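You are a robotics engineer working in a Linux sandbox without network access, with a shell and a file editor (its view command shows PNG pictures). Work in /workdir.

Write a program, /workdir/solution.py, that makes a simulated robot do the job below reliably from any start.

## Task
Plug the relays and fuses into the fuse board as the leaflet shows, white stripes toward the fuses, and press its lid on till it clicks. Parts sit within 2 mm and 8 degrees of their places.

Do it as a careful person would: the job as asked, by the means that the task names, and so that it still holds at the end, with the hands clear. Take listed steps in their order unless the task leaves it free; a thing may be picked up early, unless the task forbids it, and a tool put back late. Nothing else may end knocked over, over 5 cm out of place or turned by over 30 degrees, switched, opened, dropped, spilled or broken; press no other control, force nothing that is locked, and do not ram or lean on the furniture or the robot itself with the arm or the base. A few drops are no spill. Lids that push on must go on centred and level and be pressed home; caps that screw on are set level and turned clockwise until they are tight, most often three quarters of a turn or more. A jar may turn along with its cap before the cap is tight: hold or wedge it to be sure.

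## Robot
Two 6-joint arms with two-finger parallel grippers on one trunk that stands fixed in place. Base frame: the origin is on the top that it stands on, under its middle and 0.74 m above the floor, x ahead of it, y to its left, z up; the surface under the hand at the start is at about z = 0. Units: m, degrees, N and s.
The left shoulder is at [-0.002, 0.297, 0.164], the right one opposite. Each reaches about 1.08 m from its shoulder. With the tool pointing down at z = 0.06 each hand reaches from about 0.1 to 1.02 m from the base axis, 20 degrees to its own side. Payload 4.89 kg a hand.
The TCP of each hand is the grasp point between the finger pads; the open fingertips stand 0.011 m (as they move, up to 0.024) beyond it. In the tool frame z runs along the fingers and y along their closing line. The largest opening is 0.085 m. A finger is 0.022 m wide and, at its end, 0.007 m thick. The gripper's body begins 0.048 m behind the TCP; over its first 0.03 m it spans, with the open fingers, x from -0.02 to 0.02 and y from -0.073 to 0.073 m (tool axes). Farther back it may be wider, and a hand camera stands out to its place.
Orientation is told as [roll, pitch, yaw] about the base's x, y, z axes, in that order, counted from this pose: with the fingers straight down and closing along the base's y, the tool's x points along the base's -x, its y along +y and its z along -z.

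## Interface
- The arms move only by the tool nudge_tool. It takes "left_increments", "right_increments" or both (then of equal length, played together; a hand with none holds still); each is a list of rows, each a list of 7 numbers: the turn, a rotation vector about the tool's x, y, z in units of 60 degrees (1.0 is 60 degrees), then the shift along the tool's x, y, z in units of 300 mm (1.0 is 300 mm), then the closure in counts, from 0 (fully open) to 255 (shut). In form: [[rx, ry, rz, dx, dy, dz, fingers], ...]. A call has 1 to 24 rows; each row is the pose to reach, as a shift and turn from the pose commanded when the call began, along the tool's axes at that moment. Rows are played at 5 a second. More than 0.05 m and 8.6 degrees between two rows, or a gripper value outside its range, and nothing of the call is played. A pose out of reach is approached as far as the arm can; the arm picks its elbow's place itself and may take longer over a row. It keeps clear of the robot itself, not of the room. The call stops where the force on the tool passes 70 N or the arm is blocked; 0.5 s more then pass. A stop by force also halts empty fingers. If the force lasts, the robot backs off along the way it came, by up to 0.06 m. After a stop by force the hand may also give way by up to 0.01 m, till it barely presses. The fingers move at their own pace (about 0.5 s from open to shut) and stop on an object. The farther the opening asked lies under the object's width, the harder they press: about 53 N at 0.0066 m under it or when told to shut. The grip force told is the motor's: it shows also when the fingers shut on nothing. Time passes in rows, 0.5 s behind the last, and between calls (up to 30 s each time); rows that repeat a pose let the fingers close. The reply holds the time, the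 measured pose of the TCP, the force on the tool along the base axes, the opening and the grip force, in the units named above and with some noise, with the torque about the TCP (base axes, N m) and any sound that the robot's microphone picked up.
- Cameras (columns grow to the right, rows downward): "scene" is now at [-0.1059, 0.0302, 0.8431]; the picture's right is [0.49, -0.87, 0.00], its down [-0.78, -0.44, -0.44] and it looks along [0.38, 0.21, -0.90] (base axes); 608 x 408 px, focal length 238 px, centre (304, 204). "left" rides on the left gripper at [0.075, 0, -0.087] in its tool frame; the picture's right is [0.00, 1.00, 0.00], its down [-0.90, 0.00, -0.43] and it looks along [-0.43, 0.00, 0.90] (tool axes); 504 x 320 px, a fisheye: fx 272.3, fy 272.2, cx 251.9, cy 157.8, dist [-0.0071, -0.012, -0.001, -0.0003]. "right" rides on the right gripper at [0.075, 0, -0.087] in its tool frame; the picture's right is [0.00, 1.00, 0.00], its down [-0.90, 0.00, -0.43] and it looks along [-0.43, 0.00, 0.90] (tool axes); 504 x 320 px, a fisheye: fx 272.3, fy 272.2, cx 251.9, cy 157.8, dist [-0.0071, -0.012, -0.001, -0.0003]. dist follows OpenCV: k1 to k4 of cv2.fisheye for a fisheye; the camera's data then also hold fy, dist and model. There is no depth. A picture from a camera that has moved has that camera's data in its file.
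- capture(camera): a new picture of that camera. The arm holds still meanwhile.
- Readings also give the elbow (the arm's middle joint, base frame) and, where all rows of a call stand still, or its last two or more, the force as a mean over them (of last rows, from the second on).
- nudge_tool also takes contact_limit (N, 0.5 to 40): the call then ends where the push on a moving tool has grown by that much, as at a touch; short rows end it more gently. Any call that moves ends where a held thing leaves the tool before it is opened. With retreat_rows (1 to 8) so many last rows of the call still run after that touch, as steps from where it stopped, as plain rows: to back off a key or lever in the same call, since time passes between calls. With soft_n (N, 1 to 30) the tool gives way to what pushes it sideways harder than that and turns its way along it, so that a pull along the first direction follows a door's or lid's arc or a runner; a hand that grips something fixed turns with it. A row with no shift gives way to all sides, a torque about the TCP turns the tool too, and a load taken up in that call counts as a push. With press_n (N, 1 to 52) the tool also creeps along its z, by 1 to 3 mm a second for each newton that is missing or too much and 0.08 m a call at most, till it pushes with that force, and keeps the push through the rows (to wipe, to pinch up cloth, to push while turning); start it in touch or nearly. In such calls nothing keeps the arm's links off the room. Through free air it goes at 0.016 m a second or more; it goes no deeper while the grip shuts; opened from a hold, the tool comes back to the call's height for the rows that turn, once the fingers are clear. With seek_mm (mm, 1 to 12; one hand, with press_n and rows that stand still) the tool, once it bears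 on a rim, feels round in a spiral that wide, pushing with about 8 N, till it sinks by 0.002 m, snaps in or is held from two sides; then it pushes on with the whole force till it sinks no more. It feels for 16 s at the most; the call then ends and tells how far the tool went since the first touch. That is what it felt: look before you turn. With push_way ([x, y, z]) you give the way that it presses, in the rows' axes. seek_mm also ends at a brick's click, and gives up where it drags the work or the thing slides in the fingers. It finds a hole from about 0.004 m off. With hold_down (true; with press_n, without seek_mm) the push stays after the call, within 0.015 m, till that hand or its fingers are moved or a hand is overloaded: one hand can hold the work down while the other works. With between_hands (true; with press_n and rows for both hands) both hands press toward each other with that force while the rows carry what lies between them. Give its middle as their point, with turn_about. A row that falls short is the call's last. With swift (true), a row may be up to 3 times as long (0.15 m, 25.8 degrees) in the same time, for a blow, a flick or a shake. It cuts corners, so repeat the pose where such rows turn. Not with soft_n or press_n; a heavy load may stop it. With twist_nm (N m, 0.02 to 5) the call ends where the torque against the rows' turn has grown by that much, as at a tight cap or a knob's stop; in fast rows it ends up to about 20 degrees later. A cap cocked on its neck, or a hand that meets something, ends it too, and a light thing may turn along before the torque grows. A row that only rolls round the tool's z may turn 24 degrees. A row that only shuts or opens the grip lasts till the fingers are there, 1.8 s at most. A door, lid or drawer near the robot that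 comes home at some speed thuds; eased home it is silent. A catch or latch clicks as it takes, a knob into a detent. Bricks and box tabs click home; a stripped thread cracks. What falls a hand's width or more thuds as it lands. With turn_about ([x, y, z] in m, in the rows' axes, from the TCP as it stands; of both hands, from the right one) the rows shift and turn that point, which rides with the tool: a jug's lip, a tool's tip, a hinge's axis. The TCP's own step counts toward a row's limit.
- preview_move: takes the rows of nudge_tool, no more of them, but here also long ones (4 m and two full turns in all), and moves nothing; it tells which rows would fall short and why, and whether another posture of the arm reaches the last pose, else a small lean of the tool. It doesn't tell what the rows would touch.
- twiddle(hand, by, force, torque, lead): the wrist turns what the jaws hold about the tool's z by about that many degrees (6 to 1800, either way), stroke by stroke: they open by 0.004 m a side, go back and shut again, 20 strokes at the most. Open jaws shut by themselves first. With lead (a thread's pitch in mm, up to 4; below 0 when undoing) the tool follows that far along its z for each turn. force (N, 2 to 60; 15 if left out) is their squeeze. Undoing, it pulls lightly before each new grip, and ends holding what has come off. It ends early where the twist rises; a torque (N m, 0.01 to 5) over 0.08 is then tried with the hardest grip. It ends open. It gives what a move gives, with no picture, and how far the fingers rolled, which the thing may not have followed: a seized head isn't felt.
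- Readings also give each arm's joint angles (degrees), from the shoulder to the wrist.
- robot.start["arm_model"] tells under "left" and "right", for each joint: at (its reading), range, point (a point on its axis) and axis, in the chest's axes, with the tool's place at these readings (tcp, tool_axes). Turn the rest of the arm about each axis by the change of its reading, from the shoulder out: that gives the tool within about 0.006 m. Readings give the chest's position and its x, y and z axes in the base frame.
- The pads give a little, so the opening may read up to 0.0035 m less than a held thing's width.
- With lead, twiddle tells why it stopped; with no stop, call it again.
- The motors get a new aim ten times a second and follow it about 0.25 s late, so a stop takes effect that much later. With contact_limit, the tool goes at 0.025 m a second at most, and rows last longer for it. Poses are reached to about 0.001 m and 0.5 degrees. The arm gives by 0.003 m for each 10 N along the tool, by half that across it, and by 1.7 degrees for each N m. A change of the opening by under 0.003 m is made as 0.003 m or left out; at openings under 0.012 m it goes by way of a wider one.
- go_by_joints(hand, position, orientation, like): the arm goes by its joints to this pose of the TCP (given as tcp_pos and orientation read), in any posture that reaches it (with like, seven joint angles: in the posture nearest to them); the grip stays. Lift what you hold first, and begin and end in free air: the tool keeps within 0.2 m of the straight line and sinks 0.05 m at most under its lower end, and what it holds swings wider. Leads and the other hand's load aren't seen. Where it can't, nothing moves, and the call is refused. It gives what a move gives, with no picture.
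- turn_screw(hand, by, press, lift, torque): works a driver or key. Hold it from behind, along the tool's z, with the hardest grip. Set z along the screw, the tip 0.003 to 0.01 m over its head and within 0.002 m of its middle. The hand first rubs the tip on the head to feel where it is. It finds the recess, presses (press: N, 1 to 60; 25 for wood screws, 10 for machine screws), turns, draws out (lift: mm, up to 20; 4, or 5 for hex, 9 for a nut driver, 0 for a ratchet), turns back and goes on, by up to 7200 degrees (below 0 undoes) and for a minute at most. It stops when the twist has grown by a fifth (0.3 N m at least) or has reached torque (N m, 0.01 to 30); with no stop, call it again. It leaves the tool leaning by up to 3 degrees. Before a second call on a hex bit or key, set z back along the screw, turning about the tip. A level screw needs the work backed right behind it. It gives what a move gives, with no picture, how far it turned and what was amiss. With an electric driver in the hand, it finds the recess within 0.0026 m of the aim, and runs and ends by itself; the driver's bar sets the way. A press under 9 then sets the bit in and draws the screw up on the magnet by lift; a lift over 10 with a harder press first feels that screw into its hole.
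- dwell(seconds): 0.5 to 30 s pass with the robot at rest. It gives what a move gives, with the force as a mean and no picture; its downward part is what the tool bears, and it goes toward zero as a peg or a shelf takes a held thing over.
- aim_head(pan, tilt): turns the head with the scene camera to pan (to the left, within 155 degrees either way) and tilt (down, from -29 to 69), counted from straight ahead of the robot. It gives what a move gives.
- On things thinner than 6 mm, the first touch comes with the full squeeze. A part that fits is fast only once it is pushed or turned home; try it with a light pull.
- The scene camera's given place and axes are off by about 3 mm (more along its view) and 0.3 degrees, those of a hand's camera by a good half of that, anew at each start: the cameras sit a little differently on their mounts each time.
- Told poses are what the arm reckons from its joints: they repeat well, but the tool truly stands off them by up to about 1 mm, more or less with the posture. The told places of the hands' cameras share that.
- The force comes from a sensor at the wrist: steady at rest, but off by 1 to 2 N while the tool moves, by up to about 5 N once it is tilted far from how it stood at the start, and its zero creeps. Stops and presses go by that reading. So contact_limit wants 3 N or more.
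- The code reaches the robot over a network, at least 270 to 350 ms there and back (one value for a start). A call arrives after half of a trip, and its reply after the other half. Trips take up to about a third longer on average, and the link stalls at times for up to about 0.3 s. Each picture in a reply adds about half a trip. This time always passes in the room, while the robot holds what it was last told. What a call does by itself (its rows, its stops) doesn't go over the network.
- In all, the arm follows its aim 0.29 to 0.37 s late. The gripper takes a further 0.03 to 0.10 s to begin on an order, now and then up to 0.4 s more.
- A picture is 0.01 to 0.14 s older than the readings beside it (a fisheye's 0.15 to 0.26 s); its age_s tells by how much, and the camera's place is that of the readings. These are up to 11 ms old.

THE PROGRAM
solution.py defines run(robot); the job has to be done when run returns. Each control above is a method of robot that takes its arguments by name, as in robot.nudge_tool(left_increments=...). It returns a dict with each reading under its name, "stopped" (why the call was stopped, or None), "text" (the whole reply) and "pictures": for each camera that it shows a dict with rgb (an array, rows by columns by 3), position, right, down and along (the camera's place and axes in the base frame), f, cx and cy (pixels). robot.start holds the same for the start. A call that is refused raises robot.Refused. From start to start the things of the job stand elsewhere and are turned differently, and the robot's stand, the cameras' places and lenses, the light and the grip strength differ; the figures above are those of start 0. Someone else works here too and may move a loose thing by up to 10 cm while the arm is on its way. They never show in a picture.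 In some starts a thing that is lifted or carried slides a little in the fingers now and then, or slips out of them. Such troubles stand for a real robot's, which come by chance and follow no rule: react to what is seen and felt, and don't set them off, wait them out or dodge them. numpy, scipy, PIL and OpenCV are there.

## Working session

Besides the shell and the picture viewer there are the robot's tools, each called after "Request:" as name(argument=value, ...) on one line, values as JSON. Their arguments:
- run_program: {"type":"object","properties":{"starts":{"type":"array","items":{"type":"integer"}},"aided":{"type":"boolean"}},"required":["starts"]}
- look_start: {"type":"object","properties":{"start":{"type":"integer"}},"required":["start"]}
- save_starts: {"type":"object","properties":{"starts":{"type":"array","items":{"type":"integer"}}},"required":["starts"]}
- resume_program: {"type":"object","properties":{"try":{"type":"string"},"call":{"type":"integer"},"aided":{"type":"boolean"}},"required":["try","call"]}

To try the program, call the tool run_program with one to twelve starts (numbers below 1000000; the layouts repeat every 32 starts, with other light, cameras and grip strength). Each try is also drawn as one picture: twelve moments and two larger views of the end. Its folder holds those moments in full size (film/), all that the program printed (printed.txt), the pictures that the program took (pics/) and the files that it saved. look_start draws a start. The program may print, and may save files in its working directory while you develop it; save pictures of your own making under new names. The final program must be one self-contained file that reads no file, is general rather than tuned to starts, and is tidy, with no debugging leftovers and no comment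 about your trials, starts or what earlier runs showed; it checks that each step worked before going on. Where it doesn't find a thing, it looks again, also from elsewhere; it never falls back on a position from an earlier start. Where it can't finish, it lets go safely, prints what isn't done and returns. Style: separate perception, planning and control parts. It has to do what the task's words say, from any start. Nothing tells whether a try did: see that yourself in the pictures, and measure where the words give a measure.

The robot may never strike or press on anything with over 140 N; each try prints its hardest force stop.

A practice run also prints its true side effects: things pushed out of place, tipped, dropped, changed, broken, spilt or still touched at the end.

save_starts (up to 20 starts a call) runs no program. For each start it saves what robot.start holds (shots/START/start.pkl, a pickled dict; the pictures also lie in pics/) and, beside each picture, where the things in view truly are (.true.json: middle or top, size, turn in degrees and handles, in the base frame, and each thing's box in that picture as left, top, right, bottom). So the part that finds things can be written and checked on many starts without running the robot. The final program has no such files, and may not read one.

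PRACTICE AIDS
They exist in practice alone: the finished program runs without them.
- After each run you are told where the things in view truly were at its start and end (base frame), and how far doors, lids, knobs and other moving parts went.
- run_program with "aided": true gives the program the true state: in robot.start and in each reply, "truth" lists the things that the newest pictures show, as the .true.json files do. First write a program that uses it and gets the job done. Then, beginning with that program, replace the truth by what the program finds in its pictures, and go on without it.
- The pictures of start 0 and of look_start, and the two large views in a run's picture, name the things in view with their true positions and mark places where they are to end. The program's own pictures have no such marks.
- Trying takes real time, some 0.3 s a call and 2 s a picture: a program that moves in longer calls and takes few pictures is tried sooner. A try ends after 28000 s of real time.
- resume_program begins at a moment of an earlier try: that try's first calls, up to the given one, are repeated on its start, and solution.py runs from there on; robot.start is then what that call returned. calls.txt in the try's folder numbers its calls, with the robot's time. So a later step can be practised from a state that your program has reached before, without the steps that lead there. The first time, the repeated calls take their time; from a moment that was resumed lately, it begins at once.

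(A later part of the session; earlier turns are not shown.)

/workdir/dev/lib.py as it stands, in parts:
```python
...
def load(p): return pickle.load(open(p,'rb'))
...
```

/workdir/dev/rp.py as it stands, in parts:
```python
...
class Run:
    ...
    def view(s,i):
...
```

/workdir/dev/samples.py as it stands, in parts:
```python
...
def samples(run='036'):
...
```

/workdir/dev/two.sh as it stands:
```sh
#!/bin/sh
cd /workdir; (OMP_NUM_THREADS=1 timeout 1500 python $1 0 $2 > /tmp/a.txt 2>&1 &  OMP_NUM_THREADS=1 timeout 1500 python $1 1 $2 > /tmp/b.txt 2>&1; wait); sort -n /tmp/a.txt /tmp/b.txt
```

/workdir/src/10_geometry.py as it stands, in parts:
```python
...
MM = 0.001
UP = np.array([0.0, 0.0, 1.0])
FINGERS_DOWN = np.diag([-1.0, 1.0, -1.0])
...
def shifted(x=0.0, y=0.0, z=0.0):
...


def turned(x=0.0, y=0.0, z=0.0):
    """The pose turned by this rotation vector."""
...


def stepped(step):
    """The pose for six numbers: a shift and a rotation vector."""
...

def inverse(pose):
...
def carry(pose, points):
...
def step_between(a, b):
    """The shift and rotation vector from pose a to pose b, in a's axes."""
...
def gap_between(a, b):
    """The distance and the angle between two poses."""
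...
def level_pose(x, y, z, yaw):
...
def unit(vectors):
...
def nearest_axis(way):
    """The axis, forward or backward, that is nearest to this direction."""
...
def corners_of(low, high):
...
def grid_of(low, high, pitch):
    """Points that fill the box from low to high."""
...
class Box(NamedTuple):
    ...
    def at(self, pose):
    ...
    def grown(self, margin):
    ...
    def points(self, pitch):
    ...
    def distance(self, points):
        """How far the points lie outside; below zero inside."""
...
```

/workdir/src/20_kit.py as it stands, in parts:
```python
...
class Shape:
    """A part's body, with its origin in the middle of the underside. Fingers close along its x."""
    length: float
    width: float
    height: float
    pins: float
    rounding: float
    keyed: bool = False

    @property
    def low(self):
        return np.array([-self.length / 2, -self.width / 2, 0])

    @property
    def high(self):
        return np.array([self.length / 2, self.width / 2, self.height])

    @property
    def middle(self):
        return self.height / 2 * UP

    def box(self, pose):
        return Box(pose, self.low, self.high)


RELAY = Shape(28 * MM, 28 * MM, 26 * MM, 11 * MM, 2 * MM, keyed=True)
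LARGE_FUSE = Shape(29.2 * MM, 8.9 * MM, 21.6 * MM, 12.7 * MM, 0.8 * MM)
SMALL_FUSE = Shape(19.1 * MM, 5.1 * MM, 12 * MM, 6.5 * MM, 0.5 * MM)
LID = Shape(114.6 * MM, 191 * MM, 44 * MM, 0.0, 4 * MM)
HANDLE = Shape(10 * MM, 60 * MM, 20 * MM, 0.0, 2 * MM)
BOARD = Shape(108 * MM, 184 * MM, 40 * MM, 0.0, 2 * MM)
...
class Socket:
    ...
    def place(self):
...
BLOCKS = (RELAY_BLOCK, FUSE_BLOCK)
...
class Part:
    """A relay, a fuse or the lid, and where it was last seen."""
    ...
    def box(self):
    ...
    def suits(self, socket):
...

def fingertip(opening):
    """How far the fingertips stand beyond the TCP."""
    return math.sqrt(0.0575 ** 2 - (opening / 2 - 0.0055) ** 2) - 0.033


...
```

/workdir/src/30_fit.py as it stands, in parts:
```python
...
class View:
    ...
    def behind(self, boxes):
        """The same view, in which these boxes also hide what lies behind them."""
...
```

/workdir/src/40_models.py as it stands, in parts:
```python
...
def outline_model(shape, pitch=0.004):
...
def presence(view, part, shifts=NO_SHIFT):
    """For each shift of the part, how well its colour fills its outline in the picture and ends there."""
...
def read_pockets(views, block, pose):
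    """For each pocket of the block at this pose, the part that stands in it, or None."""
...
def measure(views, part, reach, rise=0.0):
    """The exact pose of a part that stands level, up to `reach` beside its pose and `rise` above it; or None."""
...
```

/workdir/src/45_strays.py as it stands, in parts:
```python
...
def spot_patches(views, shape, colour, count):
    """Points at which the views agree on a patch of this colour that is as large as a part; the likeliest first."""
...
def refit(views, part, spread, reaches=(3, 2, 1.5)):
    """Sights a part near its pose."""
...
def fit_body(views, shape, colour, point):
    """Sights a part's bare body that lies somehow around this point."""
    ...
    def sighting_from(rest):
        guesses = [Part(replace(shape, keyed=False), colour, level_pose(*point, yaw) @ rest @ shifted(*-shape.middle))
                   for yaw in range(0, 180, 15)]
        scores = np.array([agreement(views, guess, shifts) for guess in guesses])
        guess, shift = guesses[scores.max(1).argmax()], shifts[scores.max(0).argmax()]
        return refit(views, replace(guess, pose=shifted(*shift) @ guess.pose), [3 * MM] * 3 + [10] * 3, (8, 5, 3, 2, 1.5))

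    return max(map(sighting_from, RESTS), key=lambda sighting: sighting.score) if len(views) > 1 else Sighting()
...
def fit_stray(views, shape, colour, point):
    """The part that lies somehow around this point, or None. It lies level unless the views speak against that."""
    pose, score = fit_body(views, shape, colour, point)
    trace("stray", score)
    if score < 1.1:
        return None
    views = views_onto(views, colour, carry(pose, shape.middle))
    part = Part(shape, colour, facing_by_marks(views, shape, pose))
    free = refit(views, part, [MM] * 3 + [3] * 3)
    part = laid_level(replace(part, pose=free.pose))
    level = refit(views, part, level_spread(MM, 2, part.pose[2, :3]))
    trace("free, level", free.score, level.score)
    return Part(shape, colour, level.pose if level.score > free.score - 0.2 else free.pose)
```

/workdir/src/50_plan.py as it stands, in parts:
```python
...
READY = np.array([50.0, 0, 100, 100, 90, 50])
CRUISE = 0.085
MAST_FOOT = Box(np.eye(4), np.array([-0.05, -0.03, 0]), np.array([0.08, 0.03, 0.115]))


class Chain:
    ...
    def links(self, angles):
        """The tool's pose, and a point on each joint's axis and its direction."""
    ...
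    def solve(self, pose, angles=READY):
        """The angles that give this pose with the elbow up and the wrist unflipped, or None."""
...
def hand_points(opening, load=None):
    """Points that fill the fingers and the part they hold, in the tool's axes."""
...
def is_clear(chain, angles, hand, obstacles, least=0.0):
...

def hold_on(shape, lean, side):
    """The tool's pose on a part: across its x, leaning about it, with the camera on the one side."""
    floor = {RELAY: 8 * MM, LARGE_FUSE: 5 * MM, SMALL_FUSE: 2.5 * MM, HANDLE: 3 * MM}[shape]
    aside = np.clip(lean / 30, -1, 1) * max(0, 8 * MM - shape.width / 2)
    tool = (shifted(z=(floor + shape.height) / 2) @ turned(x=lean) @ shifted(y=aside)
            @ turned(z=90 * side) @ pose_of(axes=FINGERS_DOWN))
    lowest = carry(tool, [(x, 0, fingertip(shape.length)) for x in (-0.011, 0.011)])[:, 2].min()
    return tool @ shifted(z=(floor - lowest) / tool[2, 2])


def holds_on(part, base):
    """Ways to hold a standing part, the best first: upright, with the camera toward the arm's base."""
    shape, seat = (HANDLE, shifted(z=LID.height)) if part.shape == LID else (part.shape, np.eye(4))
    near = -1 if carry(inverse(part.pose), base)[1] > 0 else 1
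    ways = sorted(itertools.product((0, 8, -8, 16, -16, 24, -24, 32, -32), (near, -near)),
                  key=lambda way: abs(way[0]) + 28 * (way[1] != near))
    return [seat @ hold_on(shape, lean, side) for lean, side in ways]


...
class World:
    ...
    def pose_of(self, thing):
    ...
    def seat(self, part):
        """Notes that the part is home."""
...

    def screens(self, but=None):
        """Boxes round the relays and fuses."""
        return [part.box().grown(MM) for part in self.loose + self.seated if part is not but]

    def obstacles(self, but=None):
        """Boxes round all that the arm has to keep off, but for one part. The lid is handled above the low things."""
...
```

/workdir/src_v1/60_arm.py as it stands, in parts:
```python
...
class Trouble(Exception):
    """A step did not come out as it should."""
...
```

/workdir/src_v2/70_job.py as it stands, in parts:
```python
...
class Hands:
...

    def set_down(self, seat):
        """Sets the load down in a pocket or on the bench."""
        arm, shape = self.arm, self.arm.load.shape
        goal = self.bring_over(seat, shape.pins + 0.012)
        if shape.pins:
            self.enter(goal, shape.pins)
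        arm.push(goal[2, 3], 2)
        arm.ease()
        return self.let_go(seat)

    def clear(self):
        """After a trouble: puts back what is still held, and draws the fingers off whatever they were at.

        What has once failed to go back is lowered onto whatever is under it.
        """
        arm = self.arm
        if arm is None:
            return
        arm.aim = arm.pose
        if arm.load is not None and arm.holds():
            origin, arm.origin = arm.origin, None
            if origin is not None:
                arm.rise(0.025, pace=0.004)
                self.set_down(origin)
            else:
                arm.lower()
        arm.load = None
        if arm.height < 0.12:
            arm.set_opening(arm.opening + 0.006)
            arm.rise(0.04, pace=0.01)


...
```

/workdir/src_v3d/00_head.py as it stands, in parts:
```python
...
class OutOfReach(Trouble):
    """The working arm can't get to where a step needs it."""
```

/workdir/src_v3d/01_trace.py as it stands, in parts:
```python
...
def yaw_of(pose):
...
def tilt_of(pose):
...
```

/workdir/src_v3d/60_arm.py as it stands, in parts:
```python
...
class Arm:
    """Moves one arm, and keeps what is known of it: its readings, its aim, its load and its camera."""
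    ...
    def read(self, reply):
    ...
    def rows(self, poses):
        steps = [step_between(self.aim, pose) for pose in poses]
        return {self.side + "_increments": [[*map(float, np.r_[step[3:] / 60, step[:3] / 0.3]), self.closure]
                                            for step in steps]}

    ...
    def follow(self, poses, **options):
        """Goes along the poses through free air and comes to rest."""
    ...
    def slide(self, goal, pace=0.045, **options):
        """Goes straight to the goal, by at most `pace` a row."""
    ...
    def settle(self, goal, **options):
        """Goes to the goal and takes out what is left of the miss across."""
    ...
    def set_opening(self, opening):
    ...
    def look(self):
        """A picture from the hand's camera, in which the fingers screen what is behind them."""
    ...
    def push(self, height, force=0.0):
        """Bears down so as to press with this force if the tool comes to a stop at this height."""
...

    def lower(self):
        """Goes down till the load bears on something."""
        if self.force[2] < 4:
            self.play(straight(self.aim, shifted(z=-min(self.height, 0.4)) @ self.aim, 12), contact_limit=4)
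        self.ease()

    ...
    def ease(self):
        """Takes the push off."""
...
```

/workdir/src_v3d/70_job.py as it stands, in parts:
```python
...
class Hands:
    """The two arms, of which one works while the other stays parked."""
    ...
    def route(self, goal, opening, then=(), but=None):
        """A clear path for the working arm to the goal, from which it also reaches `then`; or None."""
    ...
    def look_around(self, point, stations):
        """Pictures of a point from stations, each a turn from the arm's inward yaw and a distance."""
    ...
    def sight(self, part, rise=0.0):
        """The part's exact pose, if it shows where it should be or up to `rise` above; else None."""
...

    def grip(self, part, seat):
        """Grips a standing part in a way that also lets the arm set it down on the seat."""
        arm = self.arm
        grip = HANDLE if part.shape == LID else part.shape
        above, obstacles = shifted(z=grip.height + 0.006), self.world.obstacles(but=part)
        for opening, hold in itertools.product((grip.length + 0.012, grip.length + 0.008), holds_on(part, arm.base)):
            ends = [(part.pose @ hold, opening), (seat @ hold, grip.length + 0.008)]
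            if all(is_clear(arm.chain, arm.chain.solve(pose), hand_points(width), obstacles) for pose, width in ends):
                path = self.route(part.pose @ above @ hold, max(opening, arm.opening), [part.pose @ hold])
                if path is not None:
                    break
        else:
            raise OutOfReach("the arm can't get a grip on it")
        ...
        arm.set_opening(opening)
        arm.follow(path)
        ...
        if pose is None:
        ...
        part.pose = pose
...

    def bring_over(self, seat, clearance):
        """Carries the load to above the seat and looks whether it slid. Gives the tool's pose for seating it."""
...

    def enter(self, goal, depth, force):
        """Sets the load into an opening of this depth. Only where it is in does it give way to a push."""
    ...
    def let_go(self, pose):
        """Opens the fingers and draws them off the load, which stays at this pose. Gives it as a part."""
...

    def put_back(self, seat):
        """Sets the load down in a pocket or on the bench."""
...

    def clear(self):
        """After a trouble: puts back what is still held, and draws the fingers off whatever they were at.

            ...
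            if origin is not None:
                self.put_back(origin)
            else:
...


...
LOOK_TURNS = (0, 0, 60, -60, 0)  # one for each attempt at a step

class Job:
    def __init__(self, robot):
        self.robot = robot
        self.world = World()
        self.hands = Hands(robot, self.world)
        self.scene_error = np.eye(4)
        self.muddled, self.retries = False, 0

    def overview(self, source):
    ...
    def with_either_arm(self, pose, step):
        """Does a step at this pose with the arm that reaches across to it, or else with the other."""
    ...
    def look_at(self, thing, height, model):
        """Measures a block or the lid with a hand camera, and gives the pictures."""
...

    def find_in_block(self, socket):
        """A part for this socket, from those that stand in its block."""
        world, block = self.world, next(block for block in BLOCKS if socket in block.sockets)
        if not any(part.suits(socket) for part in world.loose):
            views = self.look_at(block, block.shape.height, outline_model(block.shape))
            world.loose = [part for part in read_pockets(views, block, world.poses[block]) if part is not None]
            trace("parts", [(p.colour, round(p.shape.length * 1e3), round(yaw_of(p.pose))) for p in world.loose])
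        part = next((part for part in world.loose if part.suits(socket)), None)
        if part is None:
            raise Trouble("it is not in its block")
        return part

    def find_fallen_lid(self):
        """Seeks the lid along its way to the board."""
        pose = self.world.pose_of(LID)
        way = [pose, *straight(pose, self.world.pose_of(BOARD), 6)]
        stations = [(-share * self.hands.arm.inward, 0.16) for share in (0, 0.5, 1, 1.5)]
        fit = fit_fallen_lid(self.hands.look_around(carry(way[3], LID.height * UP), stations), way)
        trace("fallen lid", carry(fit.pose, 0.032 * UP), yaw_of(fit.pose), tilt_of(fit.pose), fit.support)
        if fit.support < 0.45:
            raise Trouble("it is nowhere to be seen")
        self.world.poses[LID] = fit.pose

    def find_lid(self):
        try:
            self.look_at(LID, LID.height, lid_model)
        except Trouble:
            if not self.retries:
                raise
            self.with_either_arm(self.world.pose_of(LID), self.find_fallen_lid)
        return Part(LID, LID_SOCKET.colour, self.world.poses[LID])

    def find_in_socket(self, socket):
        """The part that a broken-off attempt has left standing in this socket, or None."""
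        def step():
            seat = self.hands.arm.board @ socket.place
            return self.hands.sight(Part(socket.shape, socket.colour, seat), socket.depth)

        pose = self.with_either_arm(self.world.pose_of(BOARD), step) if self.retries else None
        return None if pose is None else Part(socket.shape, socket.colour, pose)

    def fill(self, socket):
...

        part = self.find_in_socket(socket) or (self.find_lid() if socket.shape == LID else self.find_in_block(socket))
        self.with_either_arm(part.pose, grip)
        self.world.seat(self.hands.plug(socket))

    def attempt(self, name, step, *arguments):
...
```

```bash
cat /tmp/bash_jobs.1000/146aeb9fc5be/stdout; cd /workdir; cat > dev/u8.py <<'E'
exec(open('/workdir/dev/samples.py').read())
S=list(samples()); T=[]
def trace(*w):
    if w[0]=='measure': T.append('%.2f+%.2f'%w[-2:])
for n in (2,20,21,4,6,8,41,44,45,19,28,36,3,12,24,35):
    s=S[n]; w=s['world']; o=np.array(s['origin']); T.clear()
    vs=[s['run'].view(i).behind(w.screens()) for i in s['close']]
    p=Part(s['shape'],s['colour'],o)
    pres=max(presence(v,p)[0] for v in vs[1:3])
    r=[measure(vs[1:3],p,2*MM) is not None]+[measure([v],p,4*MM) is not None for v in vs[1:3]]
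    print(n,s['id'],s['truth']['tilt'],'presence %.2f'%pres,r,T)
E
python dev/u8.py
```

```text
0 113:black relay *1.53 err [ 0.8 -0.5 -0. ] tilt 90/90 | stray 1.52 free, level 1.49 1.49 | 34 s
1 113:green relay *1.65 err [ 0.9 -0.4 -0. ] tilt 90/90 | stray 1.66 free, level 1.65 1.59 | 34 s
3 113:large orange fuse *1.46 err [-0.2 -0.3 -0.4] tilt 90/90 | stray 1.41 free, level 1.41 1.41 | 38 s
5 113:large red fuse *1.66 err [0.4 0.5 0.4] tilt 90/90 | stray 1.69 free, level 1.67 1.65 | 28 s
7 113:large blue fuse *1.77 err [0.7 0.5 0.4] tilt 90/90 | stray 1.52 free, level 1.51 1.45 | 32 s
9 114:grey relay 0.69 0.90 0.75 0.66 0.87 0.86 1.08 0.90  |  | 115 s
10 114:green relay *1.67 err [ 1.   0.5 -0. ] tilt 90/90 | stray 1.47 free, level 1.39 1.38 | 36 s
11 114:black relay *1.46 err [ 1.3  0.3 -0. ] tilt 90/90 | stray 1.67 free, level 1.65 1.50 | 36 s
12 114:large orange fuse *1.74 err [0.3 0.3 0.4] tilt 90/90 | stray 1.54 free, level 1.53 1.51 | 32 s
19 115:black relay *1.15 err [-0.3 -0.2 -0.6] tilt 27/27 | stray 1.35 free, level 1.42 0.90 | 38 s
22 115:black relay *1.48 err [-0.7 -0.4 -0. ] tilt 90/90 | stray 1.50 free, level 1.44 1.41 | 40 s
23 115:large green fuse *1.80 err [0.  0.  0.4] tilt 90/90 | stray 1.60 free, level 1.60 1.56 | 27 s
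24 115:large red fuse *1.53 err [ 0.2 -0.7 -0.4] tilt 90/90 | stray 1.39 free, level 1.40 1.39 | 41 s
25 115:small red fuse *1.60 err [-0.   0.1 -0.5] tilt 90/90 | stray 1.57 free, level 1.57 1.61 | 27 s
26 115:small yellow fuse *1.68 err [ 0.9  0.8 -0.5] tilt 90/90 | stray 1.59 free, level 1.59 1.55 | 32 s
27 116:black relay *1.68 err [-0.5  0.1  0. ] tilt 90/90 | stray 1.55 free, level 1.56 1.50 | 36 s
28 116:grey relay *1.05 err [0.1 0.1 0.4] tilt 24/25 | stray 1.22 free, level 1.51 0.60 | 39 s
29 116:green relay *1.53 err [ 0.6 -0.2  0. ] tilt 90/90 | stray 1.48 free, level 1.36 1.32 | 28 s
31 116:large red fuse *1.51 err [0.2 0.5 0.4] tilt 90/90 | stray 1.42 free, level 1.41 1.36 | 25 s
32 116:large yellow fuse *1.43 err [0.3 0.1 0.1] tilt 180/180 | stray 1.30 free, level 1.27 1.27 | 32 s
33 116:large blue fuse *1.77 err [-0.6 -0.1  0.5] tilt 90/90 | stray 1.76 free, level 1.75 1.73 | 27 s
34 116:small blue fuse 1.20 *1.46 err [-0.2 -0.6  0.2] tilt 180/180 | stray 1.56 free, level 1.58 1.51 | 44 s
35 116:small red fuse *1.69 err [-0.9  0.  -0.4] tilt 90/90 | stray 1.35 free, level 1.36 1.23 | 29 s
36 117:grey relay *1.59 err [0.5 0.5 0.5] tilt 25/25 | stray 1.49 free, level 1.51 0.54 | 39 s
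37 117:green relay *1.09 err [ 0.5 -0.5 -0.5] tilt 0/0 | stray 1.47 free, level 1.59 1.59 | 35 s
38 117:black relay 0.69 0.82 *1.64  | stray 0.00 | 58 s
39 118:black relay *1.55  | stray 0.00 | 19 s
40 118:black relay *1.60 err [ 0.1  0.5 -0.5] tilt 180/180 | stray 1.56 free, level 1.59 1.53 | 38 s
42 118:large red fuse *1.74 err [ 0.2 -0.3  0.4] tilt 90/90 | stray 1.65 free, level 1.65 1.59 | 31 s
43 118:large blue fuse *1.61 err [-0.5 -0.2  0.4] tilt 90/90 | stray 1.64 free, level 1.63 1.54 | 33 s
46 118:small yellow fuse *1.75 err [ 0.1  0.  -0.5] tilt 90/90 | stray 1.64 free, level 1.61 1.61 | 35 s
2 113:black relay 0 presence 0.56 [True, True, True] ['0.78+0.58', '0.85+0.60', '0.82+0.58']
20 115:grey relay 0 presence 0.45 [True, True, True] ['0.84+0.52', '0.82+0.53', '0.88+0.52']
21 115:green relay 0 presence 0.72 [True, True, True] ['0.84+0.65', '0.85+0.64', '0.85+0.66']
4 113:large green fuse 0 presence 0.81 [True, True, True] ['0.68+0.69', '0.63+0.64', '0.73+0.74']
6 113:large yellow fuse 0 presence 1.00 [True, True, True] ['0.68+0.81', '0.79+0.80', '0.65+0.81']
8 113:small red fuse 0 presence 1.00 [True, True, True] ['0.75+0.81', '0.67+0.80', '0.92+0.83']
41 118:large green fuse 0 presence 0.84 [True, True, True] ['0.62+0.70', '0.73+0.66', '0.63+0.75']
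44 118:small blue fuse 0 presence 0.98 [True, True, True] ['0.62+0.82', '0.65+0.83', '0.82+0.85']
45 118:small red fuse 0 presence 1.00 [True, True, True] ['0.67+0.81', '0.63+0.81', '0.76+0.83']
19 115:black relay 27 presence 0.44 [False, False, False] ['0.36+0.43', '0.40+0.45', '0.36+0.51']
28 116:grey relay 25 presence 0.62 [False, False, False] ['0.32+0.51', '0.35+0.54', '0.33+0.59']
36 117:grey relay 25 presence 0.37 [False, False, False] ['0.23+0.37', '0.23+0.37', '0.33+0.46']
3 113:large orange fuse 90 presence 0.35 [False, False, False] ['0.38+0.28', '0.29+0.32', '0.39+0.26']
12 114:large orange fuse 90 presence 0.13 [False, False, False] ['0.18+0.20', '0.32+0.41', '0.14+0.35']
24 115:large red fuse 90 presence 0.00 [False, False, False] ['0.31+0.16', '0.28+0.17', '0.31+0.16']
35 116:small red fuse 90 presence 0.30 [False, False, False] ['0.34+0.40', '0.33+0.46', '0.26+0.48']
```

```bash
cd /workdir && python - <<'E'
p='src/45_strays.py'; s=open(p).read()
s=s.replace('''        guess, shift = guesses[scores.max(1).argmax()], shifts[scores.max(0).argmax()]
        return refit(views, replace(guess, pose=shifted(*shift) @ guess.pose), [3 * MM] * 3 + [10] * 3, (8, 5, 3, 2, 1.5))
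''','''        best = guesses[scores.max(1).argmax()]
        best.pose = shifted(*shifts[scores.max(0).argmax()]) @ best.pose
        return refit(views, best, [3 * MM] * 3 + [10] * 3, (8, 5, 3, 2, 1.5))
''').replace('if score < 1.1:','if score < 1.15:')
open(p,'w').write(s)

p='src/20_kit.py'; s=open(p).read()
s=s.replace('''    def box(self, pose):
        return Box(pose, self.low, self.high)
''','''    def box(self, pose):
        return Box(pose, self.low, self.high)

    def span(self, way):
        """Its size along this direction."""
        return np.abs(way) @ (self.high - self.low)
''')
s=s.replace('''    @property
    def foot(self):''','''    @property
    def grip(self):
        """The shape that the fingers close on."""
        return HANDLE if self.shape == LID else self.shape

    @property
    def foot(self):''')
open(p,'w').write(s)

p='src/50_plan.py'; s=open(p).read()
s=s.replace('''    shape, seat = (HANDLE, shifted(z=LID.height)) if part.shape == LID else (part.shape, np.eye(4))
''','''    seat = shifted(z=LID.height) if part.shape == LID else np.eye(4)
''').replace("return [seat @ hold_on(shape, lean, side) for lean, side in ways]\n",'''return [seat @ hold_on(part.grip, lean, side) for lean, side in ways]


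def holds_between(part, attitude):
    """Ways to hold a fallen part, both as it lies and in this attitude; those with the least lean first.

    The fingers keep off what it lies on. In the new attitude they may come down just before the part does.
    """
    shape, ups = part.shape, np.array([part.pose[2, :3], attitude[2, :3]])
    floors = (corners_of(shape.low, shape.high) @ ups.T).min(0) + [0.5 * MM, -1.5 * MM]
    holds = []
    for quarter, lean in itertools.product((0, 90, 180, 270), range(-180, 180, 15)):
        tool = shifted(*shape.middle) @ turned(z=quarter) @ turned(x=lean) @ turned(z=90) @ pose_of(axes=FINGERS_DOWN)
        width = shape.span(tool[:3, 1])
        pads = Box(tool @ shifted(z=0.005), np.array([-0.011, -width / 2, -0.038]), np.array([0.011, width / 2, 0]))
        for up, floor in zip(ups, floors):
            pads = pads.at(shifted(*up * max(0, floor - (pads.points(1.0) @ up).min())))
        held = (pads.distance(grid_of(shape.low, shape.high, MM)) <= 0).mean()
        if (ups @ tool[:3, 2]).max() < -0.45 and np.abs(ups @ tool[:3, 1]).max() < 0.5 and held > 0.18:
            holds.append(pads.pose @ shifted(z=-fingertip(width)))
    return sorted(holds, key=lambda hold: (ups @ hold[:3, 2]).max())


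def resting(shape, attitude):
    """The pose in which a part rests on the origin in this attitude."""
    pose = attitude @ shifted(*-shape.middle)
    return shifted(z=-Part(shape, "", pose).foot) @ pose
''')
s=s.replace('''    def screens(self, but=None):''','''    def free_places(self):
        """Level poses at which there is room to set a part down; the roomiest first."""
        boxes = self.obstacles() + [BOARD.box(self.pose_of(BOARD)).grown(0.03)]
        spots = [*grid_of((0.08, -0.3, 0), (0.36, 0.3, 0), 0.04),
                 *(carry(self.poses[block], block.shape.height * UP) for block in BLOCKS if block in self.poses)]
        patch = grid_of((-0.04, -0.04, 0.003), (0.04, 0.04, 0.003), 0.01)
        spots = [spot for spot in spots if all(box.distance(spot + patch).min() > 0 for box in boxes)]
        spots.sort(key=lambda spot: -min(box.distance(spot + 0.06 * UP) for box in boxes))
        return [level_pose(*spot, yaw) for spot in spots[:6] for yaw in range(0, 360, 45)]

    def screens(self, but=None):''')
open(p,'w').write(s)

p='src/60_arm.py'; s=open(p).read()
s=s.replace('''        steps = [step_between(self.aim, pose) for pose in poses]
        return {''','''        """The rows for these poses. Turns are counted on past a half turn."""
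        steps = [np.zeros(6)]
        for pose in poses:
            step = step_between(self.aim, pose)
            other = np.r_[step[:3], step[3:] - 360 * unit(step[3:])]
            steps.append(min(step, other, key=lambda step: np.linalg.norm(step - steps[-1])))
        return {''').replace("for step in steps]}","for step in steps[1:]]}")
open(p,'w').write(s)

p='src/70_job.py'; s=open(p).read()
a=s.index('    def grip(self, part, seat):'); b=s.index('    def bring_over')
s=s[:a]+'''    def has_room(self, part, hold, play):
        """Whether the arm can be at this hold on the part, with the fingers this much wider than it."""
        chain, hand = self.arm.chain, hand_points(part.grip.span(hold[:3, 1]) + play)
        return is_clear(chain, chain.solve(part.pose @ hold), hand, self.world.obstacles(but=part))

    def approach(self, part, hold, play):
        """A path to just above this hold on the part, or None."""
        opening = max(part.grip.span(hold[:3, 1]) + play, self.arm.opening)
        return self.route(above(part) @ hold, opening, [part.pose @ hold]) if self.has_room(part, hold, play) else None

    def take(self, part, hold, play, path):
        """Goes along the path, looks where the part is exactly, and closes the fingers on it."""
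        arm, width = self.arm, part.grip.span(hold[:3, 1])
        trace("hold", part.colour, tilt_of(part.pose @ hold @ pose_of(axes=FINGERS_DOWN)), yaw_of(part.pose @ hold @ pose_of(axes=FINGERS_DOWN)))
        arm.set_opening(width + play)
        arm.follow(path)
        pose = measure([arm.look().behind(self.world.screens(but=part))], part, 4 * MM)
        if pose is None:
            raise Trouble("it is no longer where it was")
        part.pose = pose
        if gap_between(arm.aim, above(part) @ hold)[0] > 0.002:
            arm.slide(above(part) @ hold)
        if part.stands:
            arm.settle(pose @ hold, contact_limit=6)
        else:
            arm.alight(pose @ hold)
        miss = step_between(inverse(hold), inverse(arm.pose) @ pose)
        arm.set_opening(0)
        if abs(arm.opening - width) > 0.002:
            raise Trouble("the fingers did not close on it")
        centred = miss * np.r_[1 - np.abs(hold[:3, 1]), np.abs(hold[:3, 1])]
        arm.load, arm.origin = replace(part, pose=inverse(hold) @ stepped(centred)), pose
        self.world.loose = [other for other in self.world.loose if other is not part]

    def grip(self, part, seat):
        """Grips a standing part in a way that also lets the arm set it down on the seat."""
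        for play, hold in itertools.product((0.012, 0.008), holds_on(part, self.arm.base)):
            path = self.has_room(replace(part, pose=seat), hold, 0.008) and self.approach(part, hold, play)
            if path:
                return self.take(part, hold, play, path)
        raise OutOfReach("the arm can't get a grip on it")

    def transfers(self, part, attitude, places):
        """Holds on a fallen part, each with a pose in this attitude at one of the places to which they can take it."""
        for hold in holds_between(part, attitude):
            ends = [replace(part, pose=shifted(z=2 * MM) @ place @ attitude) for place in places]
            ends = [end for end in ends if self.has_room(part, hold, 0.008) and self.has_room(end, hold, 0.008)]
            if ends and self.approach(part, hold, 0.008):
                yield from ((hold, shifted(z=-2 * MM) @ end.pose) for end in ends if self.approach(end, hold, 0.008))

    def right(self, part, pocket):
        """Sets a fallen part upright: in this pocket, or with none on a free place. Gives it as it then is.

        Where one move won't do that, it is laid on its side at a place from which one will.
        """
        places, shape = self.world.free_places(), part.shape
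        goal = (resting(shape, turned()), places) if pocket is None else (turned(), [pocket, pocket @ turned(z=180)])
        by_way = ((hold, pose) for side in SIDES for hold, pose in self.transfers(part, resting(shape, side), places)
                  if any(self.transfers(replace(part, pose=pose), *goal)))
        for hold, pose in itertools.chain(self.transfers(part, *goal), by_way):
            trace("transfer", pose[:3, 3] * 1e3, pose[2, :3], tilt_of(pose @ hold @ pose_of(axes=FINGERS_DOWN)))
            self.take(part, hold, 0.008, self.approach(part, hold, 0.008))
            return self.set_down(pose)
        raise OutOfReach("the arm can't get a grip on it where it fell")

'''+s[b:]
a=s.index('    def put_back(self, seat):'); b=s.index('    def clear(self):')
s=s[:a]+'''    def set_down(self, seat):
        """Sets the load down in a pocket or on a level top. Gives it as a part."""
        arm, pins = self.arm, self.arm.load.shape.pins
        arm.clicked, goal = False, self.bring_over(seat, pins + 0.012)
        if pins and any(box.distance(carry(seat, -pins / 2 * UP)) < 0 for box in self.world.obstacles()):
            self.enter(goal, pins, 12)
            arm.push(goal[2, 3], 2)
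            arm.ease()
        else:
            arm.alight(goal)
        return self.let_go(seat)

'''+s[b:]
s=s.replace("self.put_back(origin)","self.set_down(origin)")
a=s.index('    def find_in_block'); b=s.index('    def find_fallen_lid')
s=s[:a]+'''    def find_in_block(self, socket):
        """A part for this socket from those that stand in its block; None if one of its kind is astray."""
        world, block = self.world, block_of(socket)
        if not any(part.suits(socket) for part in world.loose):
            views = self.look_at(block, block.shape.height, outline_model(block.shape))
            world.loose = [part for part in read_pockets(views, block, world.poses[block]) if part is not None]
            trace("parts", [(p.colour, round(p.shape.length * 1e3), round(yaw_of(p.pose))) for p in world.loose])
        if self.retries:
            world.loose = [part for part in world.loose if not part.suits(socket) or self.hands.sight(part) is not None]
        if sum(part.suits(socket) for part in world.loose + world.seated) < number_like(socket):
            return None
        part = next(part for part in world.loose if part.suits(socket))
        self.pockets[socket] = inverse(world.poses[block]) @ part.pose
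        return part

    def look_at_stray(self, socket, point):
        """The socket's part, if it lies at this point; else None."""
        turn = LOOK_TURNS[self.retries] / 3
        views = self.hands.look_around(point, [(turn + step, 0.08) for step in (-75, -25, 25, 75)])
        return fit_stray([view.behind(self.world.solids()) for view in views], socket.shape, socket.colour, point)

    def seek_stray(self, socket):
        """Seeks the socket's part along the way from its block to the board."""
        turn = LOOK_TURNS[self.retries] / 2
        way = np.linspace(*(self.world.pose_of(thing)[:3, 3] for thing in (block_of(socket), BOARD)), 3)
        views = [view.behind(self.world.solids())
                 for point in way for view in self.hands.look_around(point, [(turn - 35, 0.16), (turn + 35, 0.16)])]
        for point in spot_patches(views, socket.shape, socket.colour, 8):
            pose, score = fit_body(views, socket.shape, socket.colour, point)
            trace("patch", point * 1e3, score)
            part = self.look_at_stray(socket, carry(pose, socket.shape.middle)) if score > 1 else None
            if part is not None:
                return part
        raise Trouble("it is nowhere to be seen")

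    def recover(self, socket):
        """Finds a part that has fallen and gets it to stand: a relay on its pins, a fuse in its pocket."""
        block = self.world.pose_of(block_of(socket))
        if not self.retries or not (socket.shape.keyed or socket in self.pockets):
            raise Trouble("it is not in its block")
        pocket = None if socket.shape.keyed else block @ self.pockets[socket]
        part = self.with_either_arm(block, lambda: self.seek_stray(socket))
        for _ in range(4):
            trace("lies", part.middle * 1e3, part.pose[2, :3])
            if part.stands:
                return part
            part = self.with_either_arm(block, lambda: self.hands.right(part, pocket))
            if part.stands and pocket is not None and self.hands.sight(part) is not None:
                return part
            part = self.look_at_stray(socket, part.middle)
            if part is None:
                break
        raise Trouble("it does not come to stand")

'''+s[b:]
s=s.replace('''        part = self.find_in_socket(socket) or (self.find_lid() if socket.shape == LID else self.find_in_block(socket))
''','''        part = self.find_in_socket(socket)
        if part is None:
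            part = self.find_lid() if socket.shape == LID else self.find_in_block(socket) or self.recover(socket)
''')
s=s.replace('''class Job:
    def __init__(self, robot):''','''class Job:
    """The steps of the job, and how to go on after a trouble."""

    def __init__(self, robot):''')
s=s.replace('''        self.muddled, self.retries = False, 0
''','''        self.pockets = {}
        self.muddled, self.retries = False, 0
''')
open(p,'w').write(s)

p='src/50_plan.py'; s=open(p).read()
s=s.replace('''def hold_on(shape, lean, side):''','''def above(part):
    """The part's pose, shifted along its most upright axis till fingers that held it would be clear of it."""
    up = nearest_axis(part.pose[2, :3])
    return part.pose @ shifted(*up * (part.grip.span(up) + 0.006))


def hold_on(shape, lean, side):''')
s=s.replace('''CRUISE = 0.085
''','''CRUISE = 0.085
SIDES = (turned(x=90), turned(x=-90), turned(y=90), turned(y=-90))
''')
s+='''
    def solids(self):
        """Boxes that hide what lies behind them."""
        return [box.grown(-MM) for box in self.obstacles()]
'''
open(p,'w').write(s)

p='src/20_kit.py'; s=open(p).read()
s=s.replace('''    @property
    def foot(self):''','''    @property
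    def stands(self):
        return self.pose[2, 2] > 0.8

    @property
    def foot(self):''')
s=s.replace('''def fingertip(opening):''','''def block_of(socket):
    return next(block for block in BLOCKS if socket in block.sockets)


def number_like(socket):
    """How many sockets take the same kind of part as this one."""
    return sum((other.shape, other.colour) == (socket.shape, socket.colour) for other in block_of(socket).sockets)


def fingertip(opening):''')
open(p,'w').write(s)

p='src/60_arm.py'; s=open(p).read()
s=s.replace('''    def lower(self):''','''    def alight(self, goal):
        """Comes down to the goal, at which the fingers or the load may just touch what is under them."""
        self.settle(shifted(z=0.003) @ goal, pace=0.008)
        self.push(goal[2, 3], 2)
        self.ease()

    def lower(self):''')
open(p,'w').write(s)
E
cat > dev/u9.py <<'E'
exec(open('/workdir/dev/samples.py').read())
import time
F={**load('/tmp/fits0.pkl'),**load('/tmp/fits1.pkl')}
S=[(n,s) for n,s in enumerate(samples()) if F.get(n) is not None][int(sys.argv[1])::2]
class Fake:
    def __init__(s,start): s.start=start
def trace(*w):
    if w[0]=='transfer': T.append('%s up %s tilt %.0f'%(w[1].round(),w[2].round(1),w[3]))
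for n,s in S:
    t0=time.time(); T=[]; h=Hands(Fake(s['run'].start),s['world']); part=Part(s['shape'],s['colour'],F[n])
    if part.stands: print(n,s['id'],'stands'); continue
    calls=[0]
    def reaches(self,poses): calls[0]+=1; return True
    Arm.reaches=reaches
    h.take=lambda part,hold,play,path: T.append('pick %.0f'%tilt_of(part.pose@hold@pose_of(axes=FINGERS_DOWN)))
    h.set_down=lambda pose: Part(part.shape,part.colour,pose)
    for side in (('right','left') if s['shape'].keyed else ('left','right')):
        h.arm=h.arms[side]; h.arm.aim=h.arm.chain.links(READY)[0]; h.arm.opening=0.085
        try:
            while not part.stands: part=h.right(part,None if s['shape'].keyed else np.array(s['origin']))
            break
        except OutOfReach: T.append(side+' NO')
    print(n,s['id'],s['truth']['centre'],s['truth']['tilt'],len(s['world'].free_places())//8,T,calls,'%.0f s'%(time.time()-t0),flush=True)
E
sed -i 's/timeout 1500/timeout 560/g' dev/two.sh; dev/two.sh dev/u9.py
```

```text
0 113:black relay [-0.002, 0.154, 0.014] 90 6 ['[ 240. -300.   11.] up [0. 0. 1.] tilt 60', 'pick 30'] [3] 8 s
1 113:green relay [0.333, 0.031, 0.014] 90 6 ['[ 240. -300.   11.] up [0. 0. 1.] tilt 45', 'pick 45'] [3] 5 s
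3 113:large orange fuse [0.029, -0.176, 0.033] 90 6 ['[  34. -179.   18.] up [0. 0. 1.] tilt 45', 'pick 45'] [3] 2 s
5 113:large red fuse [0.01, -0.093, 0.004] 90 6 ['[ 240. -289.    4.] up [0. 1. 0.] tilt 15', 'pick 15', '[  13. -147.   18.] up [0. 0. 1.] tilt 60', 'pick 30'] [8] 10 s
7 113:large blue fuse [0.082, -0.067, 0.004] 90 6 ['left NO', 'right NO'] [0] 40 s
10 114:green relay [0.014, 0.257, 0.014] 90 6 ['[ 360. -300.   11.] up [0. 0. 1.] tilt 60', 'pick 30'] [3] 9 s
11 114:black relay [0.184, 0.18, 0.014] 90 6 ['right NO', 'left NO'] [0] 58 s
12 114:large orange fuse [0.176, -0.238, 0.022] 90 6 ['[ 368. -308.    4.] up [ 0. -1.  0.] tilt 0', 'pick 0', '[ 181. -243.   18.] up [ 0. -0.  1.] tilt 45', 'pick 45'] [9] 12 s
19 115:black relay stands
22 115:black relay [0.13, 0.191, 0.014] 90 6 ['right NO', 'left NO'] [0] 49 s
23 115:large green fuse [0.059, -0.075, 0.004] 90 6 ['left NO', 'right NO'] [55] 119 s
24 115:large red fuse [0.058, -0.183, 0.033] 90 6 ['[  27. -182.   18.] up [ 0. -0.  1.] tilt 45', 'pick 45'] [3] 3 s
25 115:small red fuse [0.189, -0.19, 0.003] 90 6 ['[ 286. -300.    3.] up [0. 1. 0.] tilt 0', 'pick 0', '[  28. -297.   18.] up [-0. -0.  1.] tilt 30', 'pick 60'] [14] 14 s
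26 115:small yellow fuse [0.123, -0.142, 0.003] 90 6 ['left NO', 'right NO'] [0] 44 s
27 116:black relay [0.159, 0.134, 0.014] 90 6 ['[ 67. 300.  14.] up [-1.  0.  0.] tilt 0', 'pick 0', '[ 80. 300.  11.] up [0. 0. 1.] tilt 45', 'pick 45'] [8] 20 s
28 116:grey relay stands
29 116:green relay [0.095, -0.024, 0.014] 90 6 ['[ 93. 300.  14.] up [1. 0. 0.] tilt 15', 'pick 15', '[ 80. 300.  11.] up [0. 0. 1.] tilt 45', 'pick 45'] [8] 20 s
31 116:large red fuse [0.09, 0.011, 0.004] 90 6 ['left NO', 'right NO'] [0] 40 s
32 116:large yellow fuse [0.297, -0.158, 0.017] 180 6 ['left NO', 'right NO'] [0] 39 s
33 116:large blue fuse [-0.004, -0.089, 0.004] 90 6 ['[ 120. -253.   18.] up [ 0. -0.  1.] tilt 30', 'pick 60'] [3] 2 s
34 116:small blue fuse [0.261, -0.228, 0.009] 180 6 ['[ 40. 189.  21.] up [0. 1. 0.] tilt 60', 'pick 30', '[ 202. -202.   18.] up [ 0. -0.  1.] tilt 30', 'pick 60'] [16] 30 s
35 116:small red fuse [0.107, -0.296, 0.021] 90 6 ['[354. 300.   3.] up [ 0. -1.  0.] tilt 0', 'pick 0', '[ 108. -290.   18.] up [ 0. -0.  1.] tilt 30', 'pick 60'] [13] 19 s
36 117:grey relay stands
37 117:green relay stands
40 118:black relay [0.259, 0.113, 0.019] 180 6 ['[ 67. 300.  14.] up [-1.  0.  0.] tilt 45', 'pick 45', '[ 80. 300.  11.] up [0. 0. 1.] tilt 45', 'pick 45'] [8] 25 s
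42 118:large red fuse [0.035, -0.079, 0.004] 90 6 ['[ 200. -271.    4.] up [ 0. -1.  0.] tilt 15', 'pick 15', '[  12. -165.   18.] up [-0. -0.  1.] tilt 45', 'pick 45'] [11] 17 s
43 118:large blue fuse [0.137, -0.046, 0.044] 90 6 ['[ 208. -252.    4.] up [ 0. -1.  0.] tilt 15', 'pick 15', '[  46. -233.   18.] up [-0. -0.  1.] tilt 45', 'pick 45'] [13] 14 s
46 118:small yellow fuse [0.161, -0.184, 0.003] 90 6 ['left NO', 'right NO'] [0] 49 s
```

```bash
cd /workdir; ls; cmp solution.py final_v3.py && echo same; wc -l src/*.py; cat mk.sh; nproc
```

```text
dev
final_v3.py
mk.sh
pics
runs
shots
solution.py
src
src_v1
src_v2
src_v3a
src_v3b
src_v3c
src_v3d
start0
tmp
same
   27 src/00_head.py
   13 src/01_trace.py
  105 src/10_geometry.py
  172 src/20_kit.py
  215 src/30_fit.py
  136 src/35_scene.py
  199 src/40_models.py
  100 src/45_strays.py
  251 src/50_plan.py
  154 src/60_arm.py
  445 src/70_job.py
 1817 total
#!/bin/sh
cd /workdir
python - "$@" <<'PY'
import glob,sys,ast
final = sys.argv[1:] == ['final']
parts=[open(f).read().strip('\n') for f in sorted(glob.glob('src/*.py')) if not (final and 'trace' in f)]
text='\n\n\n'.join(parts)+'\n'
if final:
    text=''.join(l for l in text.splitlines(True) if not l.lstrip().startswith('trace('))
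else:
    text+=''.join(open(f).read() for f in ['dev/tail.py']+sys.argv[1:])
ast.parse(text); open('solution.py','w').write(text)
PY
2
```

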